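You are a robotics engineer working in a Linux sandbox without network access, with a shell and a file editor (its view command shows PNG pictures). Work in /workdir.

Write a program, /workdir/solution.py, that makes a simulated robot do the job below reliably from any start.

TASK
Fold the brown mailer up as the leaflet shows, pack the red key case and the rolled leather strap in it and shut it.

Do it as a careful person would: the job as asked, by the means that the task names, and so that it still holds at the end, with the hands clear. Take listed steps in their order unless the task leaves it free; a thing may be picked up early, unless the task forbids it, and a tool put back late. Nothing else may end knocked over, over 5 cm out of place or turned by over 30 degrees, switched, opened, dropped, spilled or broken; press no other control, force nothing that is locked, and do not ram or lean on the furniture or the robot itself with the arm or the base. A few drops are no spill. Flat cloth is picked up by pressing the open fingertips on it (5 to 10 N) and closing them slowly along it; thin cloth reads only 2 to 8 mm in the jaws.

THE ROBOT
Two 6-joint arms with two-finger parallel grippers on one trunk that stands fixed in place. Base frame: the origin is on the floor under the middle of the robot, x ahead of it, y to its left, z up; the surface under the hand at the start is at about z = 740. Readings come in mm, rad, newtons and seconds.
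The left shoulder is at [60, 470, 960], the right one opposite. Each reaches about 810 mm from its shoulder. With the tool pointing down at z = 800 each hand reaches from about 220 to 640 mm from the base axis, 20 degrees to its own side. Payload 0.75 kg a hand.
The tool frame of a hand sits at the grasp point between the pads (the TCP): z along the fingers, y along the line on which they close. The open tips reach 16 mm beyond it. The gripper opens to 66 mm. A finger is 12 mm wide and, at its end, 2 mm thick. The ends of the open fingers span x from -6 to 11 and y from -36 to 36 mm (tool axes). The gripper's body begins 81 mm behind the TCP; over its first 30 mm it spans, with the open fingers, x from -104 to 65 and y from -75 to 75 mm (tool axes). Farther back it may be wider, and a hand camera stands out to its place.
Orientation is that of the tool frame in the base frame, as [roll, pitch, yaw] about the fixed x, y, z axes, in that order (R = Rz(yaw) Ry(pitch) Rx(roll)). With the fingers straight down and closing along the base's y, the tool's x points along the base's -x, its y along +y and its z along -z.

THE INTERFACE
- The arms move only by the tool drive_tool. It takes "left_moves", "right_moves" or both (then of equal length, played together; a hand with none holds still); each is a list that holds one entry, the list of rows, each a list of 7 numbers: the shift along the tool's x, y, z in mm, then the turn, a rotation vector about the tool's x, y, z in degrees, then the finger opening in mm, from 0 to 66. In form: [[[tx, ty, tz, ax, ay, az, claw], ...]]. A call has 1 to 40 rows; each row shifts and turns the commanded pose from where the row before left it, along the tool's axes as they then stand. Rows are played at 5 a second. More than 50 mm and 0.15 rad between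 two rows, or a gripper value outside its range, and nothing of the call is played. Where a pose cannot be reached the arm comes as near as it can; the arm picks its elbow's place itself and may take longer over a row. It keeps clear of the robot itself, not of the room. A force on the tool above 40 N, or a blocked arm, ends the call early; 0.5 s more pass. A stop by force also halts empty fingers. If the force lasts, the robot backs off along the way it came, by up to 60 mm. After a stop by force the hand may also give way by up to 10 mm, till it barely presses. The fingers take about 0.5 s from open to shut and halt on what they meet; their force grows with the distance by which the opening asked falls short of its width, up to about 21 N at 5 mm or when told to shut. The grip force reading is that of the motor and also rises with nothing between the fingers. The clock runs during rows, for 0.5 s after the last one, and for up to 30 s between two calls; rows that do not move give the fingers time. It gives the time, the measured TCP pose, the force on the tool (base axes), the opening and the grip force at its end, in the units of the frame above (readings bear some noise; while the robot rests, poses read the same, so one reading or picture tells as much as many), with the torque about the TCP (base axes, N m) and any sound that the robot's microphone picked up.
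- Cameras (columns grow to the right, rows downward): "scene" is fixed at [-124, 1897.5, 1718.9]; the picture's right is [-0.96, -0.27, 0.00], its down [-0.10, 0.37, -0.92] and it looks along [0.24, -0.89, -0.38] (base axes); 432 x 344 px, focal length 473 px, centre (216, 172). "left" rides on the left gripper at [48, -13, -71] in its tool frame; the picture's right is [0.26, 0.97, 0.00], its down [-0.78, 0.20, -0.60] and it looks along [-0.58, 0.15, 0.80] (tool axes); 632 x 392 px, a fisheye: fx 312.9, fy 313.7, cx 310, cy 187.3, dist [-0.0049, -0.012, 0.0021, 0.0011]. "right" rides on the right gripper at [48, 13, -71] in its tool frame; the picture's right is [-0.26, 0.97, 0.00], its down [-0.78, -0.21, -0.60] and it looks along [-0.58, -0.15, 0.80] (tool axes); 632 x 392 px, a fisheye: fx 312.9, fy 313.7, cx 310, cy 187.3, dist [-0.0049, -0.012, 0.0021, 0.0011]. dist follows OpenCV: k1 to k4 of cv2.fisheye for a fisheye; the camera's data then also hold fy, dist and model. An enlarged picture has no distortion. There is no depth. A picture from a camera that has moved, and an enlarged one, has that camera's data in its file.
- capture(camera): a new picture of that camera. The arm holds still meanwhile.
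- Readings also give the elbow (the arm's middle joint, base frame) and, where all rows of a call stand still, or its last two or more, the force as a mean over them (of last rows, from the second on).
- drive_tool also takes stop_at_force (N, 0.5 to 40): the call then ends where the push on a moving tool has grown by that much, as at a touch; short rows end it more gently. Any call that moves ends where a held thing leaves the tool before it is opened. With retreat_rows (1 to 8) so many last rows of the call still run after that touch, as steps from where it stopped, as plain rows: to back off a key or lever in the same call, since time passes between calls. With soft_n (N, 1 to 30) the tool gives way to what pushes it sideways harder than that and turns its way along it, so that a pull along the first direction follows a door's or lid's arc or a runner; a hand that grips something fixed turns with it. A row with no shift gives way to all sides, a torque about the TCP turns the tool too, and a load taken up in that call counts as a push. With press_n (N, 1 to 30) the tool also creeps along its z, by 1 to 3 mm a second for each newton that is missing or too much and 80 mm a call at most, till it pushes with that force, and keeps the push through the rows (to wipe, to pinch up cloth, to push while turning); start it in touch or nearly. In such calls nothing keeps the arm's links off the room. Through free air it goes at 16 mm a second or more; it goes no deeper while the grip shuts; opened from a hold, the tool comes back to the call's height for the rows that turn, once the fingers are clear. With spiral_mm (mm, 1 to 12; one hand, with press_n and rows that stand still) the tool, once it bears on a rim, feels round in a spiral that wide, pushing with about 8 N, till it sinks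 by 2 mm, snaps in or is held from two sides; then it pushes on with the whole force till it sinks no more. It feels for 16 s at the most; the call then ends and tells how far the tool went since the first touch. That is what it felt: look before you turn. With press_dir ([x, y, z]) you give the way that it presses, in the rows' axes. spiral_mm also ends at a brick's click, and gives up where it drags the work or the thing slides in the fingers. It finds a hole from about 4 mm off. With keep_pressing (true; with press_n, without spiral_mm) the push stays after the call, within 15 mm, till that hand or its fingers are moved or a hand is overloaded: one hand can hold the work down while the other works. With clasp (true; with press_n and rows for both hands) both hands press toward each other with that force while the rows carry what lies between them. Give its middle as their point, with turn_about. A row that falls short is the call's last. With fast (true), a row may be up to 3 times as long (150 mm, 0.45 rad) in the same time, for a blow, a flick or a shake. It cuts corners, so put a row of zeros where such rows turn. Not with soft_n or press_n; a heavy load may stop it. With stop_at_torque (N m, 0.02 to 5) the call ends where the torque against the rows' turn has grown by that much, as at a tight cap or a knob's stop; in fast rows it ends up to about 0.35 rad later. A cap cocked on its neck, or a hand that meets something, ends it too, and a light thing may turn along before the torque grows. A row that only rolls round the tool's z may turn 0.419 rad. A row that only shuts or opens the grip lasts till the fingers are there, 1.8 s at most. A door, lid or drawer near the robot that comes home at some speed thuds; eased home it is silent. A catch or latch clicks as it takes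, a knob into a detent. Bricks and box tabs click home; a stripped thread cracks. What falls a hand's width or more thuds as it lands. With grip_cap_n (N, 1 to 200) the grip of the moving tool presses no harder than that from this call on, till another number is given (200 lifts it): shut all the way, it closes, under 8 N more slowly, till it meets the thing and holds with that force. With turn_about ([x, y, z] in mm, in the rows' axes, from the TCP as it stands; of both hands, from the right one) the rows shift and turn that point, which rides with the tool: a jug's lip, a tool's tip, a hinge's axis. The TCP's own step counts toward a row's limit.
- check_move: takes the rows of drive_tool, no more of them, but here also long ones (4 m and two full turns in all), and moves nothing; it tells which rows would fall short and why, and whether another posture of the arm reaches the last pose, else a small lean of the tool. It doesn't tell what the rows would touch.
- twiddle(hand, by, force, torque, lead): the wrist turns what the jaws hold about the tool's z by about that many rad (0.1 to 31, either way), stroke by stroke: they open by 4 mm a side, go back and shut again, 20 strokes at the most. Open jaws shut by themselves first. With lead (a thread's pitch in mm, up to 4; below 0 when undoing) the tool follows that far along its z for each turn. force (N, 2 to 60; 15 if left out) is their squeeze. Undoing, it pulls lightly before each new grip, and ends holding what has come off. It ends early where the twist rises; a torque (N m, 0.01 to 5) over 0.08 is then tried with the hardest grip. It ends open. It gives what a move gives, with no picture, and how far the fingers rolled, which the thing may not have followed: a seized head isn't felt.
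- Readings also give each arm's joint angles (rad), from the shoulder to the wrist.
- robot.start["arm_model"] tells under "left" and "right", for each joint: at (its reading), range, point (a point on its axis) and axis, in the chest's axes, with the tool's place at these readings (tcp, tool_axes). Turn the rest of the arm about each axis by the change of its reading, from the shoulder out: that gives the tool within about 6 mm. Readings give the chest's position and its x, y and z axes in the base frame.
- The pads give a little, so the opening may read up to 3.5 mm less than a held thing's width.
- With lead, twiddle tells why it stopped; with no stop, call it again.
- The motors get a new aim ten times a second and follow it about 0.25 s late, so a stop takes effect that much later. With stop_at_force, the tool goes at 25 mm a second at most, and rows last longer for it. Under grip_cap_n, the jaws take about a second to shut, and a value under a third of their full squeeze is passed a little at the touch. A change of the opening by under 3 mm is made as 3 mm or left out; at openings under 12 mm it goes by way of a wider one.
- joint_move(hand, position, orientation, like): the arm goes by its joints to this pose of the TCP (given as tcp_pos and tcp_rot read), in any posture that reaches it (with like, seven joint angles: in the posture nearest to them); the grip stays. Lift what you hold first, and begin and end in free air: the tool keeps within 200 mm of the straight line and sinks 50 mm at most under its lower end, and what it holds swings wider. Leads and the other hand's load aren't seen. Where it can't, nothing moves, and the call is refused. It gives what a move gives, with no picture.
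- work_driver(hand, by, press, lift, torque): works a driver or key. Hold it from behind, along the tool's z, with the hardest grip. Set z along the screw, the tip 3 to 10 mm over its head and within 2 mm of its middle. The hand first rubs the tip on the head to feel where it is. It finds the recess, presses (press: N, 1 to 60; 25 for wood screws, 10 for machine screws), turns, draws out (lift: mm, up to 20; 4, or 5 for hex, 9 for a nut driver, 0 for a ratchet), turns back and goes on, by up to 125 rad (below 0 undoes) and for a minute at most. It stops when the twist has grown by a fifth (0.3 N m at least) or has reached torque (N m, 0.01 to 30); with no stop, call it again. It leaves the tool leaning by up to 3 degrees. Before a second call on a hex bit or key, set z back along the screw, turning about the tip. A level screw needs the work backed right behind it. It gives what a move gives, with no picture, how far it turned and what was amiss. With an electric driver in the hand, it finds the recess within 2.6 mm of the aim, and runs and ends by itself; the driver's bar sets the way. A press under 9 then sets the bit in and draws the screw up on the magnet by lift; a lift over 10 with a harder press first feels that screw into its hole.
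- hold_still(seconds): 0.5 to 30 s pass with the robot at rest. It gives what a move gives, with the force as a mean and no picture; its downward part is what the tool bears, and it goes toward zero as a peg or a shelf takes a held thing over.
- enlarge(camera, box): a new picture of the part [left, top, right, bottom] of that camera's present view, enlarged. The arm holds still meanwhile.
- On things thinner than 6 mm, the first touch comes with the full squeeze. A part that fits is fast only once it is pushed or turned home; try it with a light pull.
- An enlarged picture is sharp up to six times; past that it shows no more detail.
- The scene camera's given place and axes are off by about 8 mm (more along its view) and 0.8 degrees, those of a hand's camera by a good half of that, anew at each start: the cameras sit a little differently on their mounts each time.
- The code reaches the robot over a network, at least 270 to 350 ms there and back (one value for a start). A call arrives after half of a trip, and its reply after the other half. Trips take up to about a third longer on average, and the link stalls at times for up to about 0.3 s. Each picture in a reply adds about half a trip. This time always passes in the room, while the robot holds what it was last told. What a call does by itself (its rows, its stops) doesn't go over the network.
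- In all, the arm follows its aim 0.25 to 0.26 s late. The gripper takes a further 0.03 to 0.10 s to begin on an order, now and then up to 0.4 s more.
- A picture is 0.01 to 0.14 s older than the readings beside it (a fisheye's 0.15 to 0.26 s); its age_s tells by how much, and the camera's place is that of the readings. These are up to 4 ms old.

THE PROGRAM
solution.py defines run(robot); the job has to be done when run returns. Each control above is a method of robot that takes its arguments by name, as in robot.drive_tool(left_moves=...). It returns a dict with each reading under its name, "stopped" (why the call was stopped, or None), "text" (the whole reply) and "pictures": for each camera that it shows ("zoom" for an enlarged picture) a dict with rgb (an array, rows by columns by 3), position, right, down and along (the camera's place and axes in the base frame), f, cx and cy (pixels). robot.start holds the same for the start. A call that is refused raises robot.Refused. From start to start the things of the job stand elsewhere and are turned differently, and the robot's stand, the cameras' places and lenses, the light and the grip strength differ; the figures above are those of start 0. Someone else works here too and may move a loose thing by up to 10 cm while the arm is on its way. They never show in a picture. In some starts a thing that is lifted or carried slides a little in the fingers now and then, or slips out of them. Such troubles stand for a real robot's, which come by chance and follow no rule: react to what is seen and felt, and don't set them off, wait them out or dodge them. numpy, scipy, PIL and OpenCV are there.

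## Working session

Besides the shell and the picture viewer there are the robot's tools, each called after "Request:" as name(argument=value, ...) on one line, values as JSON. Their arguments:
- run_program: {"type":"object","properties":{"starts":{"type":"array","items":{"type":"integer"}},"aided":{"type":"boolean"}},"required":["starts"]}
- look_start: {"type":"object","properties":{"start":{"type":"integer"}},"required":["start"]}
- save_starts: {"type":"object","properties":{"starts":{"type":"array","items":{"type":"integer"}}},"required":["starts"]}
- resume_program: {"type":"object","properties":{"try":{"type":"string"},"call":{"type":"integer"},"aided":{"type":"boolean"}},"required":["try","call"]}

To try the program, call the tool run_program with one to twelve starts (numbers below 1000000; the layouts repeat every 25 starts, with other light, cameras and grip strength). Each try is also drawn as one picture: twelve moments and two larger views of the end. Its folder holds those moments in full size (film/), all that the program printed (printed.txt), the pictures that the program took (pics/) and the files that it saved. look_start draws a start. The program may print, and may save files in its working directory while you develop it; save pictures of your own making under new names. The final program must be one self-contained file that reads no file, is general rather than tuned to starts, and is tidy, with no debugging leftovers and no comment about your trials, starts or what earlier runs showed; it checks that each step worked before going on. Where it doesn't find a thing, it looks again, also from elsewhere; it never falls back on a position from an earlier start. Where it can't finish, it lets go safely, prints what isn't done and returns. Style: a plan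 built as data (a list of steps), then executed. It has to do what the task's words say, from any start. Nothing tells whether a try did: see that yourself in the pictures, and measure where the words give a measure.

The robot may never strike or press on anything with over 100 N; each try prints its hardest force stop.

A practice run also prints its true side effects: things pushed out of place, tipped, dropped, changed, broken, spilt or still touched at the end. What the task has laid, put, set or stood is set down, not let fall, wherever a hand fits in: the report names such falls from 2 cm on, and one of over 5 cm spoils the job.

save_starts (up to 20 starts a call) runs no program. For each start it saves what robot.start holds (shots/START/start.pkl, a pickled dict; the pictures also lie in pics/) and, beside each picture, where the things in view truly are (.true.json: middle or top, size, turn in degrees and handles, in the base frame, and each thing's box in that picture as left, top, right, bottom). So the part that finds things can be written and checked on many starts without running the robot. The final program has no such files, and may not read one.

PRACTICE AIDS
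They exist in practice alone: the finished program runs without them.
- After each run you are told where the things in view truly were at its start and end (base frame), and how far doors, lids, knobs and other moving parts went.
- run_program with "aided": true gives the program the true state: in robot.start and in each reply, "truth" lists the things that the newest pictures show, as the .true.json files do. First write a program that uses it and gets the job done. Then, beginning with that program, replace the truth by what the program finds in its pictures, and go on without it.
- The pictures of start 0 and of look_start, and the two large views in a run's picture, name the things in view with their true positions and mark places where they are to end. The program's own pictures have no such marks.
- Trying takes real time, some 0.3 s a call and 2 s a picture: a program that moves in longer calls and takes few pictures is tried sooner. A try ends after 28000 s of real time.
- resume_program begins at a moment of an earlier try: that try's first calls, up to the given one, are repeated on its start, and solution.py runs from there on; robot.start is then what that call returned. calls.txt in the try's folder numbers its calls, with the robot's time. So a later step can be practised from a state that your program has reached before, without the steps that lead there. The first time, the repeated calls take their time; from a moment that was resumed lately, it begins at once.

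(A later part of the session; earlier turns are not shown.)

```bash
cd /workdir; cat core.py model.py
```

```text
import functools
import itertools
import re
from typing import Callable, NamedTuple

import cv2
import numpy as np
from scipy.optimize import least_squares
from scipy.spatial.transform import Rotation as Rot

TABLE = 740.0                      # height of the work top
HANDS = ('left', 'right')
SIDE = {'left': 1, 'right': -1}
OTHER = {'left': 'right', 'right': 'left'}
TIP = 16.0                         # the fingertips' reach beyond the TCP


class Trouble(Exception):
    """A step did not work, and could not be put right."""


# ---------------------------------------------------------------- geometry

def cos(deg):
    return np.cos(np.radians(deg))


def sin(deg):
    return np.sin(np.radians(deg))


def rx(deg):
    c, s = cos(deg), sin(deg)
    return np.array([[1, 0, 0], [0, c, -s], [0, s, c]])


def ry(deg):
    c, s = cos(deg), sin(deg)
    return np.array([[c, 0, s], [0, 1, 0], [-s, 0, c]])


def rz(deg):
    c, s = cos(deg), sin(deg)
    return np.array([[c, -s, 0], [s, c, 0], [0, 0, 1]])


def turn(vec):
    """Rotation matrix of a rotation vector in degrees."""
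    return Rot.from_rotvec(vec, degrees=True).as_matrix()


def turn_of(R):
    """Rotation vector in degrees of a rotation matrix."""
    return Rot.from_matrix(R).as_rotvec(degrees=True)


def frame(pos=(0, 0, 0), R=np.eye(3)):
    T = np.eye(4)
    T[:3, :3], T[:3, 3] = R, pos
    return T


def inv(T):
    return frame(-T[:3, :3].T @ T[:3, 3], T[:3, :3].T)


def about(point, R):
    return frame(point - R @ point, R)


def carry(T, points):
    return np.asarray(points, float) @ T[:3, :3].T + T[:3, 3]


def between(A, B, t):
    return frame(A[:3, 3] + t * (B[:3, 3] - A[:3, 3]), A[:3, :3] @ turn(t * turn_of(A[:3, :3].T @ B[:3, :3])))


def strides(A, B, pace):
    """In how many rows a hand goes from one pose to another, at this pace in mm a row."""
    angle = np.linalg.norm(turn_of(A[:3, :3].T @ B[:3, :3]))
    return int(np.ceil(max(1, np.linalg.norm((B - A)[:3, 3]) / pace, angle / min(6.5, pace / 2.5)) - 1e-6))


def portions(n):
    return np.arange(1, n + 1) / n


def heading(T):
    return np.degrees(np.arctan2(T[1, 0], T[0, 0]))


def wrap(deg, period=360):
    return (deg + period / 2) % period - period / 2


def aim(azimuth, tilt, spin=0):
    """Tool axes: fingers tilted from straight down towards an azimuth; spin 0 has the hand camera underneath."""
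    return rz(azimuth) @ ry(-tilt) @ rz(spin) @ np.diag([-1.0, 1.0, -1.0])


# ---------------------------------------------------------------- the arms

class Arm:
    """One arm: its kinematics, the errors of its readings and the pose that it was last told.

    All poses are those of the point between the fingertips, with the tool's axes."""
    FLANGE = np.array([[0.0, 0, 1], [0, 1, 0], [-1, 0, 0]])
    MOTORS = np.eye(6) + np.outer(np.eye(6)[2], np.eye(6)[1])       # the forearm dips with the upper arm's lean

    def __init__(self, hand, start):
        self.hand = hand
        model = start['arm_model'][hand]
        points = np.array(model['point'], float)
        self.shoulder = points[1] + start['chest position']
        self.upper = np.linalg.norm(points[3] - points[1])
        self.fore = np.linalg.norm(points[5] - points[3])
        self.wrist = np.linalg.norm(model['tcp'] - points[5]) + TIP
        self.offsets = np.zeros(6)          # true joint angles less read ones, degrees
        self.shift = np.zeros(3)            # true place of the shoulder less the read one
        self.mount = np.zeros(6)            # the camera's shift (mm) and turn (degrees) on its mount
        axes = Rot.from_matrix(np.array(model['tool_axes']).T).as_matrix()
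        self.told = frame(np.add(model['tcp'], start['chest position']) + TIP * axes[:, 2], axes)
        self.joints = self.solve(self.told, self.posture(start))
        self.drift = np.zeros(6)            # which way each motor last turned, -1 to 1
        self.trim = np.zeros(6)             # what has to be added to the motors' aim to get them there
        self.aimed = self.joints
        self.goal = self.told
        self.width = float(start[hand + '_width'])

    def read(self, reply):
        R = Rot.from_euler('xyz', reply[self.hand + '_tcp_rot']).as_matrix()
        return frame(reply[self.hand + '_tcp_pos'] + TIP * R[:, 2], R)

    def posture(self, reply):
        j = np.degrees(reply[self.hand + '_joint angles'])
        return np.array([0, 0, 0, -SIDE[self.hand] * j[4], j[5], -SIDE[self.hand] * j[6]])

    def place(self, q):
        """Pose at joint angles: waist, upper arm's lean, forearm's dip, and the wrist's roll, pitch and roll."""
        waist = rz(q[0])
        fore = waist @ ry(q[2])
        R = fore @ rx(q[3]) @ ry(q[4]) @ rx(q[5]) @ self.FLANGE
        return frame(self.shoulder + self.upper * (waist @ ry(q[1]))[:, 2] + self.fore * fore[:, 0]
                     + self.wrist * R[:, 2], R)

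    def stretch(self, T):
        return np.linalg.norm(T[:3, 3] - self.wrist * T[:3, 2] - self.shoulder)

    def solve(self, T, near):
        """Joint angles at a pose, in the wrist posture nearest to the given angles."""
        w = T[:3, 3] - self.wrist * T[:3, 2] - self.shoulder
        a, b = self.upper, self.fore
        d = min(np.linalg.norm(w), a + b - 1e-3)
        waist = np.degrees(np.arctan2(w[1], w[0]))
        rise = np.degrees(np.arctan2(w[2], np.hypot(w[0], w[1])))
        lean = 90 - rise - np.degrees(np.arccos((a * a + d * d - b * b) / (2 * a * d)))
        dip = np.degrees(np.arccos((b * b + d * d - a * a) / (2 * b * d))) - rise
        M = (rz(waist) @ ry(dip)).T @ T[:3, :3] @ self.FLANGE.T
        roll, pitch, spin = np.degrees([np.arctan2(M[1, 0], -M[2, 0]), np.arccos(np.clip(M[0, 0], -1, 1)),
                                        np.arctan2(M[0, 1], M[0, 2])])
        both = [np.array([waist, lean, dip, roll, pitch, spin]),
                np.array([waist, lean, dip, roll + 180, -pitch, spin + 180])]
        for q in both:
            q[3:] = near[3:] + wrap(q[3:] - near[3:])
        return min(both, key=lambda q: np.abs(q - near)[3:].sum())

    @staticmethod
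    def margin(q):
        """By how many degrees joint angles lie within the arm's ranges, short of a straight elbow."""
        elbow = 90 + q[2] - q[1]
        return min(79 - q[1], elbow - 16, 160 - elbow, 174 - abs(q[3]), q[4] + 102, 123 - q[4], 174 - abs(q[5]))

    def true(self, T):
        """Where the hand truly is when it reads T."""
        return frame(self.shift) @ self.place(self.solve(T, self.joints) + self.offsets)

    def reach(self, T, near):
        """The joint readings at which the hand truly is at T."""
        return self.solve(frame(-self.shift) @ T, near + self.offsets) - self.offsets

    def posture_for(self, poses):
        """The joint readings at the first of these poses from which the arm gets through all of them most easily."""
        dense = [between(A, B, t) for A, B in zip(poses, poses[1:]) for t in portions(strides(A, B, 40))]
        nears = itertools.product([0], [0], [0], (-120, 0, 120), (-60, 60), (-120, 0, 120))
        firsts = {tuple(q.round()): q for q in (self.reach(poses[0], np.array(near, float)) for near in nears)}
        choices = []
        for first in firsts.values():
            way = [first]
            for T in dense if self.margin(first) > 0 else []:
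                way.append(self.reach(T, way[-1]))
            effort = np.abs(first - self.joints)[3:].sum() / 4 + 20 * (first[4] * self.joints[4] < 0)
            choices.append((40 * min(4, *map(self.margin, way)) - effort, first))
        return max(choices, key=lambda c: c[0])[1]

    def swing(self, start, end, t):
        """Joint readings part of the way between two sets: the wrist turns evenly, and the fingertips go straight."""
        q = start + t * (end - start)
        tip = (1 - t) * self.place(start)[:3, 3] + t * self.place(end)[:3, 3]
        for _ in range(6):
            here = self.place(q)[:3, 3]
            rates = np.column_stack([self.place(q + step)[:3, 3] - here for step in np.eye(6)[:3]])
            q[:3] += np.clip(np.linalg.solve(rates, tip - here), -10, 10)
        return q

    def small_step(self, p, q):
        step = inv(self.place(p)) @ self.place(q)
        return np.linalg.norm(step[:3, 3]) < 36 and np.linalg.norm(turn_of(step[:3, :3])) < 7 and np.abs(q - p).max() < 12

    def approach(self, stop):
        """Three even steps from here to a stop."""
        return [(self.joints + t * (stop[0] - self.joints), stop[1]) for t in (1 / 3, 2 / 3, 1)]

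    def row_to(self, joints, width):
        """The row that takes the arm to these readings, against its sag and its friction."""
        T = self.place(joints)
        lever = np.linalg.norm((T[:3, 3] - 150 * T[:3, 2] - self.shoulder)[:2])
        forearm = lever - self.upper * np.sin(np.radians(joints[1]))
        outward = T[:2, 2] @ rz(joints[0])[:2, 0]
        sag = np.array([0, 0.0017 * (lever - 430), 0.0021 * (forearm - 250), 0, -0.46 * outward, 0])
        slack = np.array([0.15, 0.16 + 0.0013 * lever, 0.4, 0.14, 0.14, 0.14])
        aimed = joints + self.MOTORS @ (self.trim - sag)
        self.drift = np.clip(self.drift + np.linalg.solve(self.MOTORS, aimed - self.aimed) / 0.1, -1, 1)
        told = self.place(aimed + self.MOTORS @ (slack * self.drift))
        back = frame((0, 0, -TIP))
        step = inv(self.told @ back) @ told @ back
        self.told, self.aimed, self.joints, self.width = told, aimed, joints, float(width)
        return [*map(float, step[:3, 3]), *map(float, turn_of(step[:3, :3])), self.width]


class Rig:
    """The robot, driven by true poses."""

    def __init__(self, robot):
        self.robot = robot
        self.reply = robot.start
        self.clicks = 0
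        self.arms = {h: Arm(h, robot.start) for h in HANDS}
        self.accepted = {h: arm.told for h, arm in self.arms.items()}

    def where(self, hand):
        arm = self.arms[hand]
        return arm.true(arm.read(self.reply))

    def call(self, control, hands, **arguments):
        """Uses a control that moves these hands, and counts the clicks that are heard."""
        try:
            self.reply = control(**arguments)
        except self.robot.Refused as refusal:
            for h in hands:
                self.resync(h, self.accepted[h])
            raise Trouble('the move was refused: %s' % refusal) from None
        self.accepted = {h: arm.told for h, arm in self.arms.items()}
        self.clicks += sum(line.count('click') for line in self.reply['text'].split('\n') if line.startswith('heard'))

    def follow(self, paths, pace=25.0, rest=1):
        """Takes the hands along their paths, lists of (pose, opening) that are played together."""
        stops = {h: [(self.arms[h].joints, self.arms[h].width)] for h in paths}
        last = {h: self.arms[h].goal for h in paths}
        for k in range(max(map(len, paths.values()))):
            legs = {h: (last[h], *path[min(k, len(path) - 1)]) for h, path in paths.items()}
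            n = max(strides(A, B, pace) for A, B, _ in legs.values())
            for h, (A, B, width) in legs.items():
                for t in portions(n):
                    stops[h].append((self.arms[h].reach(between(A, B, t), stops[h][-1][0]), width))
                last[h] = B
        self.play({h: s[1:] for h, s in stops.items()}, rest)

    def travel(self, paths):
        """Takes the hands straight to the start of their paths, in a posture that suits the whole of them."""
        ends = {h: self.arms[h].posture_for([T for T, _ in path]) for h, path in paths.items()}
        for n in (1, 2, 4, 6, 9, 13, 18, 25, 34, 46, 62, 85):
            ways = {h: [self.arms[h].swing(self.arms[h].joints, end, i / n) for i in range(n + 1)] for h, end in ends.items()}
            if all(self.arms[h].small_step(p, q) for h, way in ways.items() for p, q in zip(way, way[1:])):
                break
        stops = {h: [(q, paths[h][0][1]) for q in way[1:]] for h, way in ways.items()}
        for h, way in stops.items():
            bend = np.sign(ends[h][4])
            if bend * self.arms[h].joints[4] < 0:
                self.play({h: [stop for stop in way if bend * stop[0][4] < -12]}, 1)
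                stops[h] = [stop for stop in way[:-1] if bend * stop[0][4] > 12] + way[-1:]
                self.flip(h, stops[h][0][0])
        self.play(stops, 1)

    def flip(self, hand, joints):
        """Takes the wrist through its straight position, which rows cannot do."""
        arm = self.arms[hand]
        arm.row_to(joints, arm.width)
        wrist = np.radians(joints[3:]) * (-SIDE[hand], 1, -SIDE[hand])
        self.call(self.robot.joint_move, [hand], hand=hand, position=carry(arm.told, (0, 0, -TIP)).tolist(),
                  orientation=Rot.from_matrix(arm.told[:3, :3]).as_euler('xyz').tolist(),
                  like=[*map(float, self.reply[hand + '_joint angles'][:4]), *wrist.tolist()])
        if self.reply['stopped']:
            self.resync(hand)
            raise Trouble('the arm was stopped: ' + self.reply['stopped'])

    def play(self, stops, rest):
        """Drives the arms through lists of (joint readings, opening)."""
        for h, way in stops.items():
            for joints, _ in way:
                if Arm.margin(joints) < 0:
                    raise Trouble('the %s hand cannot reach %s, joints %s' % (h, self.arms[h].place(joints)[:3, 3].round(), joints.round()))
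        while any(stops.values()):
            count = 40 - rest
            length = max(map(len, stops.values()))
            stops = {h: way + way[-1:] * (length - len(way)) for h, way in stops.items()}
            rows = {h: [self.arms[h].row_to(*stop) for stop in way[:count]] for h, way in stops.items()}
            lists = {h + '_moves': [r + [[0.0] * 6 + r[-1][6:]] * rest] for h, r in rows.items()}
            self.call(self.robot.drive_tool, stops, **lists)
            why = self.reply['stopped'] or ('out of reach' if 'out of reach' in self.reply['text'] else None)
            if why:
                for h in stops:
                    self.resync(h)
                row = re.search(r'row (\d+).*left the tool', self.reply['text'])
                if not row or any(way[0][1] == 0 and self.reply[h + '_width'] < 1 for h, way in stops.items()):
                    raise Trouble('the arm was stopped: ' + why)
                count = min(int(row.group(1)), *map(len, rows.values())) - 1
                stops = {h: self.arms[h].approach(way[count]) + way[count + 1:] for h, way in stops.items()}
            else:
                stops = {h: way[count:] for h, way in stops.items()}
        for h, arm in self.arms.items():
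            arm.goal = frame(arm.shift) @ arm.place(arm.joints + arm.offsets)

    def learn(self, hands, gain=0.4):
        """Takes note of how far hands that stand in free air are off their goal."""
        for h in hands:
            arm = self.arms[h]
            miss = np.linalg.solve(arm.MOTORS, arm.joints - arm.solve(arm.read(self.reply), arm.joints))
            if abs(arm.joints[4]) < 25:
                miss[3] = miss[5] = 0
            arm.trim = np.clip(arm.trim + gain * miss, -1.5, 1.5)

    def true_up(self, *hands):
        """Corrects hands that stand in free air until they read their goal."""
        for _ in range(3):
            off = [h for h in hands if np.linalg.norm((self.where(h) - self.arms[h].goal)[:3, 3]) > 1.5]
            self.learn(off, 0.7)
            if off:
                self.follow({h: [(self.arms[h].goal, self.arms[h].width)] for h in off})

    def push_on(self, *hands):
        """Takes hands that bear on the work on sideways, until they read their goal."""
        goals = {h: self.arms[h].goal for h in hands}
        for _ in range(3):
            misses = {h: (goals[h] - self.where(h))[:3, 3] * (1, 1, 0) for h in hands}
            if max(map(np.linalg.norm, misses.values())) > 2.5:
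                self.follow({h: [(frame(misses[h]) @ self.arms[h].goal, self.arms[h].width)] for h in hands}, 6)

    def resync(self, hand, told=None):
        """Goes on from where a hand has stopped."""
        arm = self.arms[hand]
        read = arm.read(self.reply)
        arm.told = self.accepted[hand] = read if told is None else told
        arm.aimed = arm.joints = arm.solve(read, arm.posture(self.reply))
        arm.goal, arm.drift = arm.true(read), np.zeros(6)

    def picture(self, hand):
        return View(self.robot.capture(camera=hand)['pictures'][hand], self.arms[hand])


# ---------------------------------------------------------------- the mailer

def mirrored(outline):
    return outline + [(u, -v) for u, v in outline[::-1]]


def blank():
    """The panels of the flat blank: parent, a point of the crease, the way outward from it, and the outline (u, v)."""
    panels = {'floor': (None, (0, 0), (1, 0), mirrored([(-54, 88.3), (54, 88.3)])),
              'front': ('floor', (-54, 0), (-1, 0), mirrored([(-106, 0.1), (-109.2, 7.8), (-117, 11), (-117, 86), (-54, 86)])),
              'back': ('floor', (54, 0), (1, 0), mirrored([(54, 86), (117.1, 86)])),
              'lid': ('back', (117.1, 0), (1, 0), mirrored([(117.1, 78), (222.5, 78)])),
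              'flap': ('lid', (221.4, 0), (1, 0), mirrored([(221.4, 72.5), (259, 72.5), (266.7, 71), (273.1, 66.6),
                                                          (277.5, 60.2), (279, 52.5)]))}
    ear = [(57.5, 85), (57.5, 131), (61, 135), (99.5, 135), (113, 110), (115.5, 85)]
    halves = {'front ear': ('front', 85, [(-u, v) for u, v in ear]),
              'back ear': ('back', 85, ear),
              'wing': ('lid', 77.3, [(119.5, 77.3), (123, 92), (126, 98), (137, 112), (150, 123), (165, 131.5),
                                     (197, 131.5), (215.5, 77.3)]),
              'outer': ('floor', 88.3, [(-55.3, 88.3), (-55.3, 152.5), (55.3, 152.5), (55.3, 88.3)]),
              'top': ('outer', 151.3, [(-51, 151.3), (-51, 158.1), (51, 158.1), (51, 151.3)]),
              'inner': ('top', 158.1, [(-51, 158.1), (-48.5, 219.8), (48.5, 219.8), (51, 158.1)])}
    for hand, s in SIDE.items():
        for name, (parent, crease, outline) in halves.items():
            parent = hand + ' ' + parent if parent in halves else parent
            panels[hand + ' ' + name] = (parent, (0, s * crease), (0, s), [(u, s * v) for u, v in outline])
    return panels


PANELS = blank()
CREASES = tuple(PANELS)[1:]        # each is named after the panel that it carries
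CARD = 3.0                         # the card's thickness
TOWARDS = {'back': 1, 'front': -1}


def folded(angles):
    """Where each panel of the flat blank goes, in the mailer's frame, at these crease angles."""
    moved = {'floor': np.eye(4)}
    for name, (parent, crease, outward, _) in list(PANELS.items())[1:]:
        angle = angles.get(name, 0)
        moved[name] = moved[parent] @ about((*crease, CARD / 2), ry(-outward[0] * angle) if outward[0] else rx(outward[1] * angle))
    return moved


class Thing(NamedTuple):
    name: str
    hand: str
    length: float
    width: float
    height: float
    corner: float                  # the radius of its corners
    coloured: float                # how far down from its top it has its colour
    redness: tuple                 # the range of (red - green) / red
    grip: float                    # how far above its underside the fingertips take it
    aside: float                   # how far to its hand's side it is to lie in the mailer

    @property
    def holds(self):
        """The range in which the opening reads while the jaws hold it."""
        return self.width - 6, self.width + 4


CASE = Thing('key case', 'right', 85, 46, 16, 5, 15, (0.4, 1.1), 6, 37)
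STRAP = Thing('leather strap', 'left', 54, 54, 22, 27, 3, (0.17, 0.5), 8, 32)
THINGS = (CASE, STRAP)
```

```bash
cd /workdir; cat moves.py
```

```text
# ---------------------------------------------------------------- the moves
# Poses are given in the mailer's frame (u towards the lid, v to the left, z up) as for the right hand, and are
# mirrored for the left one.

class Move(NamedTuple):
    """Hands going along their paths, lists of (pose, opening) that are played together."""
    paths: dict
    pace: float = 25.0             # mm a row
    kind: str = 'plain'            # a 'travel' may change the posture; 'exact' (in air) and 'firm' moves are corrected
    holds: tuple = ()              # the range in which the opening has to read at the end
    on: str = 'mailer'             # the frame that the poses are given in


class Look(NamedTuple):
    """A hand looks for its thing from one post after another; with no posts, it makes sure of it from where it is."""
    thing: Thing
    posts: tuple = ()


ONE_PLY, TWO_PLY, THREE_PLY = (1.0, 4.2), (3.0, 8.0), (7.0, 13.0)


def stop(point, R, opening=0, finger=0, on=np.eye(4)):
    """A pose and an opening that bring the middle of the jaws, or the tip of finger 1 or -1, to a point."""
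    return on @ frame(np.array(point) - finger * R[:, 1] * opening / 2, R), opening


def backed(at, distance, opening=None):
    """A stop, drawn back along the fingers."""
    return at[0] @ frame((0, 0, -distance)), at[1] if opening is None else opening


def bearing(at, depth):
    """A stop at which the hand presses down; under that load the arm gives outward from its shoulder."""
    return frame(depth * np.array([-0.3, -0.3, -1])) @ at[0], at[1]


def both(path):
    return {h: path for h in HANDS}


def grasp(hands, at, opening, reach, holds=ONE_PLY, far=110):
    """Comes along the fingers' line and shuts them at a stop."""
    def path(*stops):
        return {h: list(stops) for h in hands}
    return [Move(path(backed(at, far, opening)), kind='travel'),
            Move(path(backed(at, reach, opening)), kind='exact'),
            Move(path(backed(at, 0, opening)), 12),
            Move(path(*[at] * 4), holds=holds)]


def release(hands, at, opening, far=110):
    return [Move({h: [at] + [backed(at, 0, opening)] * 3 for h in hands}, 10),
            Move({h: [backed(at, far, opening)] for h in hands})]


def drag_blank(ahead, aside, yaw, flat):
    """Both hands press on the flat card, either side of its middle, and take it along, farther by what they slip."""
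    u, v, spin = (0, 80, -70) if flat else (-12, 112, 100)

    def tips(z, out=0, more=0):
        return {h: [stop((0, -v - out, z), aim(65, 17, spin),
                         on=frame(-0.15 * more * np.array([ahead, -SIDE[h] * aside, 0]), rz(0.35 * more * SIDE[h] * yaw))
                         @ frame((u, 0, 0), rz(SIDE[h] * yaw / 2)))] for h in HANDS}
    moves = [Move(tips(110, 50), kind='travel'), Move(tips(16), kind='exact'), Move(tips(0), 6)]
    after = [Move(tips(0, 0, 1), 8, 'firm'), Move(tips(16, 0, 1), 8), Move(tips(110, 50))]
    return moves + [move._replace(on='goal') for move in after]


def lift_ear(hand, wall):
    """One hand holds the flat wall down; a pad of the other is pinned on the ear's edge and takes it up."""
    k, holder = TOWARDS[wall], OTHER[hand]

    def press(z, out=0):
        return stop((80 * k, -50 - out, z), aim(90, 24), 36)

    def pad(radius, angle, z=0):
        back = np.clip(0.5 * (55 - radius), 0, 9)
        return stop((80 * k - back, -85 - radius * cos(angle), z + radius * sin(angle)), aim(90, 12, -90 * k), 30, -k)
    arc = [pad(r, a, 1) for r, a in ((35, 0), (35, 15), (37, 30), (41, 45), (44, 60), (45, 75), (44, 86))]
    return [Move({holder: [press(90, 20)], hand: [pad(70, 0, 90)]}, kind='travel'),
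            Move({holder: [press(14)], hand: [pad(60, 0, 14)]}, kind='exact'),
            Move({holder: [press(7), bearing(press(7), 13)]}, 6),
            Move({hand: [pad(59, 0, 6)]}, kind='exact'),
            Move({hand: [pad(57, 0, -1), pad(46, 0, 0), pad(36, 0, 2)]}, 4),
            Move({hand: arc}, 8),
            Move({hand: [pad(50, 70), pad(62, 55), pad(75, 55, 40), pad(110, 20, 90)]}),
            Move({holder: [press(15), press(90, 20), press(120, 80)]})]


def wall_pinch(wall, angle, ear, height=44, out=16, slant=22):
    """The jaws on a wall's ear (or, higher up, on the lid and its wing), coming from the side."""
    k, on = TOWARDS[wall], folded({wall: angle, 'right %s ear' % wall: ear})['right %s ear' % wall]
    return stop((k * (54 + height), -85 - out, CARD / 2), aim(90 + k * slant, 90, -90 * k), on=on)


def raise_wall(wall):
    """Both hands pinch the wall's ears and fold it far over, so that it springs back to about upright."""
    def pinch(angle):
        ear = np.interp(angle, (15, 60, 90, 120, 150, 170), (43, 25, 0, -22, -36, -42))
        return wall_pinch(wall, angle, ear, np.interp(angle, (0, 90), (41, 44)), slant=np.interp(angle, (0, 60), (8, 22)))

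    def sweep(start, end):
        return Move(both([pinch(a) for a in np.linspace(start, end, 6)[1:]]), 14, holds=ONE_PLY)
    after = [Move(both([pinch(90)]), 14, holds=ONE_PLY), sweep(90, 140), sweep(140, 154), sweep(154, 90)]
    after += release(HANDS, pinch(88), 30, 80)
    return grasp(HANDS, pinch(0), 22, 45, far=90) + [sweep(0, 12), sweep(12, 90)] + [move._replace(on='goal') for move in after]


def fold_ear(hand, wall, leans):
    """The fingers hook an ear from behind, sweep it round and squeeze it against its wall."""
    k, lean = TOWARDS[wall], 3 + 44 * cos(leans)

    def jaws(behind, before, out, slack=1.0, up=0):
        behind += slack * lean
        return stop((k * (54 + (behind + before) / 2), -85 - out, 44 + up), aim(90, 70), behind - before)
    start = 18 + lean
    hook = [jaws(13, 3, 35), jaws(12, -10, 34), jaws(12, -22, 26), jaws(12, -29, 14), jaws(11, -32, 0),
            jaws(9, -31, -14, 0.8), jaws(7, -28, -26, 0.6)]
    leave = [jaws(2, -12, -29, 0), jaws(3, -28, -22, 0.3), jaws(3, -33, -8, 0.7), jaws(4, -33, 10)]
    return [Move({hand: [jaws(18, start, 80, up=55)]}, kind='travel'),
            Move({hand: [jaws(18, start, 68)]}, kind='exact'),
            Move({hand: [jaws(18, start, 34)]}, 15),
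            Move({hand: hook}, 8, 'firm'),
            Move({hand: [jaws(4, -20, -34, 0.3), jaws(2, -11, -34, 0)]}, 6),
            Move({hand: [jaws(-1, -1, -30, 0)] * 4}, holds=TWO_PLY),
            Move({hand: leave}, 8),
            Move({hand: [jaws(4, -33, 50), jaws(4, -33, 80, up=55)]})]


def fold_ears(hand, walls, angles):
    """One hand clamps the front wall; the other folds in the ears of these walls on its side."""
    holder = OTHER[hand]

    def clamp(u=-54, z=34):
        return stop((u, -35, z), aim(90, 30, 180))
    after = [Move({holder: [clamp(), clamp(z=31)]}, 10, 'firm')]
    for wall in walls:
        after += fold_ear(hand, wall, angles['back'] if wall == 'back' else 90)
    after += release([holder], clamp(-56), 34, 130)
    return grasp([holder], clamp(-57), 40, 50, far=100) + [move._replace(on='goal') for move in after]


def lid_pinch(angle, roll=0):
    at, opening = wall_pinch('back', angle, 0, height=95, out=-22, slant=15)
    return about((0, -88, 0), rx(roll)) @ at, opening


def shift_box(hand, leans):
    """One hand takes the mailer along by its lid."""
    after = [Move({hand: [lid_pinch(90)]}, 10, 'firm')] + release([hand], lid_pinch(88), 40)
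    return grasp([hand], lid_pinch(leans), 50, 78) + [move._replace(on='goal') for move in after]


def roll_side(hand, leans, curl):
    """One hand holds the lid upright; the other scoops up the side, rolls it over the ears and draws its tabs in.

    `curl` is how far the side's three creases are bent already, all together."""
    holder, upright = OTHER[hand], 90 + (90 - leans) / 7

    def pad(radius, angle, z=0):
        return stop((-33, -88.3 - radius * cos(angle), z + radius * sin(angle)), aim(90, 35, -90), 60, -1)

    def tips(out, z, tilt, opening):
        lean = np.interp(tilt, (12, 23, 30), (30, 14, 5))
        return stop((8, -out, z), rx(tilt) @ ry(-lean) @ aim(90, 0, -90), opening, 1)
    moves = grasp([holder], lid_pinch(leans), 50, 78) + [Move({holder: [lid_pinch(upright)]}, 10, 'firm')]
    if curl < 25:
        lift = [pad(r, a, 2) for r, a in ((118, 15), (114, 30), (110, 45), (108, 60), (108, 72), (108, 85))]
        moves += [Move({hand: [pad(150, 0, 90)]}, kind='travel'),
                  Move({holder: [lid_pinch(upright, 5)]}),
                  Move({hand: [pad(145, 0, 5)]}, kind='exact'),
                  Move({hand: [pad(121, 0, 4)]}, 8),
                  Move({hand: [pad(120, 4, 4)], holder: [lid_pinch(upright)]}, 8),
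                  Move({hand: lift}, 12),
                  Move({hand: [pad(112, 65), pad(120, 45), pad(150, 30), pad(165, 30)]})]
    if curl < 125:
        moves += [Move({hand: [tips(225, 120, 40, 30)]}, kind='travel'),
                  Move({hand: [tips(215, 66, 45, 30), tips(190, 62, 50, 36)]}, kind='exact'),
                  Move({hand: [tips(154, 92, 52, 44), tips(119, 109, 48, 50), tips(90, 113, 42, 54)]}, 12),
                  Move({hand: [tips(69, 110, 36, 56), tips(52, 97, 30, 58)]}, 7)]
    else:
        moves += [Move({hand: [tips(130, 140, 40, 66)]}, kind='travel'),
                  Move({hand: [tips(115, 82, 45, 66)]}, kind='exact'),
                  Move({hand: [tips(88, 80, 45, 66), tips(48, 84, 40, 64)]}, 7)]
    tuck = [(42, 79, 23, 59), (39, 60, 12, 54), (44.5, 41, 4, 46), (54, 28, 0, 36.5), (62, 20, 0, 28.5)]
    def rocked(angle, opening=0, z=26):
        return tips(85 + 0.36 * angle, z, -angle, 0)[0], opening
    moves += [Move({hand: [tips(*at)]}, 7) for at in tuck]
    moves += [Move({hand: [tips(85, 23, 0, 0)] + [rocked(0)] * 3}, holds=THREE_PLY),
              Move({hand: [bearing(rocked(0), 18)]}, 5),
              Move({hand: [bearing(rocked(a), 18) for a in (15, 30, 30, 30)]}, 2.5),
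              Move({hand: [bearing(rocked(30, 46, 34), 18)] * 3}),
              Move({hand: [rocked(26, 54, 30)]}, 8),
              Move({hand: [backed(rocked(26, 54, 30), 70), tips(110, 130, 0, 36)]})]
    return moves + release([holder], lid_pinch(89), 40)


def press_side(hand):
    """Shut fingertips press on the inner edge of a rolled side, so that its tabs go right into the floor."""
    def tips(z, out=82):
        return stop((-4, -out, z), ry(-14) @ aim(90, -7, 180))
    return [Move({hand: [tips(130, 130)]}, kind='travel'),
            Move({hand: [tips(80)]}, kind='exact'),
            Move({hand: [tips(69)] + [bearing(tips(69), 31)] * 3}, 5),
            Move({hand: [tips(69), tips(85)]}, 8),
            Move({hand: [tips(130, 130)]})]


def jaws_on(thing, u, v, z, opening=0, tip=0):
    """The jaws across a thing whose lowest edge is at height z, and which is tipped about its length."""
    on = frame((u, v, z + thing.width / 2 * sin(tip)), rx(-tip))
    return stop((0, 0, thing.grip), aim(0, 17, 180), opening, on=on)


def over(thing, *stops, **options):
    """A move to heights and openings over the place where a thing was found."""
    return Move({thing.hand: [jaws_on(thing, 0, 0, z, opening) for z, opening in stops]}, on=thing.name, **options)


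def pick_up(thing):
    posts = [Move({thing.hand: [(frame((x, y, z), aim(azimuth, 0)), 66)]}, kind='travel', on='table')
             for x, y, z, azimuth in ((340, -330, 210, 30), (440, -380, 230, 0), (330, -440, 230, -20), (300, -260, 260, 70))]
    return [Look(thing, posts), over(thing, (70, 66), kind='travel'),
            Look(thing), over(thing, (30, 66), kind='exact'),
            Look(thing), over(thing, (0, 66), pace=10),
            over(thing, *[(0, 0)] * 4, holds=thing.holds), over(thing, (40, 0), pace=10, holds=thing.holds)]


def put_back(thing):
    return [over(thing, (90, 0), kind='travel'), over(thing, (15, 0), kind='exact'), over(thing, (0, 0), pace=4),
            over(thing, *[(0, 66)] * 4), over(thing, (90, 66))]


def put_in(thing):
    """Sets a thing down on its hand's side of the floor, tipped a little so that the finger clears the wall."""
    def at(u, v, z, opening=0, tip=12):
        return jaws_on(thing, u, v, z, opening, tip)
    hand, u, v, loose = thing.hand, 2.5, -thing.aside, thing.width + 6
    return [Move({hand: [at(-25, -170, 90, tip=0)]}, kind='travel', holds=thing.holds),
            Move({hand: [at(-15, v, 90), at(u, v, 78)]}, 18, kind='exact', holds=thing.holds),
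            Move({hand: [at(u, v, 15)]}, 12, kind='exact'),
            Move({hand: [at(u, v, CARD)]}, 4),
            Move({hand: [at(u, v, CARD, loose)] * 4}),
            Move({hand: [at(u, v, 30, loose), at(u - 8, v, 80, loose), at(-40, v - 60, 130, loose, 0)]}, 15)]


def crease_flap(hand, leans):
    """One hand holds the lid; the other pinches the flap from the side and twists it over."""
    holder = OTHER[hand]

    def pinch(angle):
        on = folded({'back': 90, 'flap': angle})['flap']
        return stop((221.4 + 34, -52, CARD / 2), aim(90, 90, -90), on=on)
    moves = grasp([holder], lid_pinch(leans), 50, 78) + [Move({holder: [lid_pinch(90)]}, 10)]
    moves += grasp([hand], pinch(0), 40, 45)
    moves += [Move({hand: [pinch(a) for a in range(15, 121, 15)]}, 14, holds=ONE_PLY),
              Move({hand: [pinch(a) for a in (105, 90, 75, 62)]}, 14)]
    return moves + release([hand], pinch(62), 24) + release([holder], lid_pinch(89), 40)


def twist_wings(leans):
    """Both hands pinch the wings, and each in turn twists its own towards the robot."""
    def pinch(angle, lid=90):
        on = folded({'back': lid, 'right wing': angle})['right wing']
        return stop((168, -77.3 - 24, CARD / 2), aim(112, 90, -90), on=on)
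    moves = grasp(HANDS, pinch(0, leans), 40, 48, far=90)
    after = [Move(both([pinch(a) for a in (0, 15, 30, 45)]), 14, holds=ONE_PLY)]
    for hand in HANDS:
        after += [Move({hand: [pinch(a) for a in (60, 75, 90, 102, 114)]}, 14, holds=ONE_PLY),
                  Move({hand: [pinch(a) for a in (100, 85, 70, 55)]}, 14)]
    after += release(HANDS, pinch(55), 24, 80)
    return moves + [move._replace(on='goal') for move in after]


def squeeze_wings(leans):
    """Both hands sweep the wings in and squeeze them against the lid."""
    def jaws(behind, before, out):
        return stop((54 + 55 * cos(leans) + (behind + before) / 2, -77.3 - out, 120), aim(90, 80), behind - before)
    sweep = [jaws(13, -31, 24), jaws(13, -32, 12), jaws(12, -32, 0), jaws(8, -30, -12), jaws(4, -22, -20), jaws(2, -12, -23)]
    return [Move(both([jaws(13, -31, 100)]), kind='travel'),
            Move(both([jaws(13, -31, 50)]), kind='exact'),
            Move(both(sweep), 8),
            Move(both([jaws(-1.5, -1.5, -23)] * 4), holds=TWO_PLY),
            Move(both([jaws(2, -12, -23), jaws(3, -26, -20), jaws(3, -32, -8), jaws(4, -32, 10)]), 8),
            Move(both([jaws(4, -32, 50), jaws(4, -32, 110)]))]


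def shut_lid(hand, leans):
    """One hand backs the mailer; a fingertip of the other steers the flap in, and the second presses the lid home."""
    holder, backstop = OTHER[hand], stop((57, -15, 52), aim(112, 60))

    def tip(finger, point, opening, tilt):
        R = ry(-tilt) @ aim(90, 14, 190)
        return stop(np.add(point, 6 * R[:, 0]), R, opening, finger)

    def on(panel, u, lid, flap=0):
        return carry(folded({'back': 90, 'lid': lid, 'flap': flap})[panel], (u, 0, 0))

    def steer(lid, flap, tilt):
        return tip(-1, on('flap', 221.4 + 28, lid, flap), 48, tilt)

    def press(lid, opening, tilt):
        return tip(1, on('lid', 221.4 - 45, lid), opening, tilt)
    start = steer(leans - 90, 60, 0)
    down = [steer(a, 66 + a / 2, max(0, a / 3)) for a in np.linspace(leans - 90, 30, 4)]
    return [Move({hand: [backed(start, 45)], holder: [backed(backstop, 130)]}, kind='travel'),
            Move({hand: [backed(start, 15)], holder: [backed(backstop, 20)]}, kind='exact'),
            Move({holder: [backstop]}, 8),
            Move({hand: down}, 8),
            Move({hand: [steer(40, 100, 18), steer(47, 114, 24)]}, 6),
            Move({hand: [steer(55, 122, 28)]}, 6),
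            Move({hand: [steer(63, 122, 28), steer(70, 116, 26)]}, 6),
            Move({hand: [press(75, 46, 14)]}, 5),
            Move({hand: [press(79, 62, 0), press(85, 62, 0), press(91, 62, 0)]}, 5),
            Move({hand: [tip(1, (-6, 0, 85), 62, 0)]}, 10),
            Move({hand: [tip(1, (-40, 0, 85), 0, 0), tip(1, (-40, 0, 70), 0, 0)]}),
            Move({hand: [tip(1, (-40, 0, 60), 0, 0)] * 2}, 5),
            Move({hand: [tip(1, (-40, 0, 80), 0, 0), tip(1, (-40, -60, 170), 0, 0)], holder: [backed(backstop, 130)]})]
```

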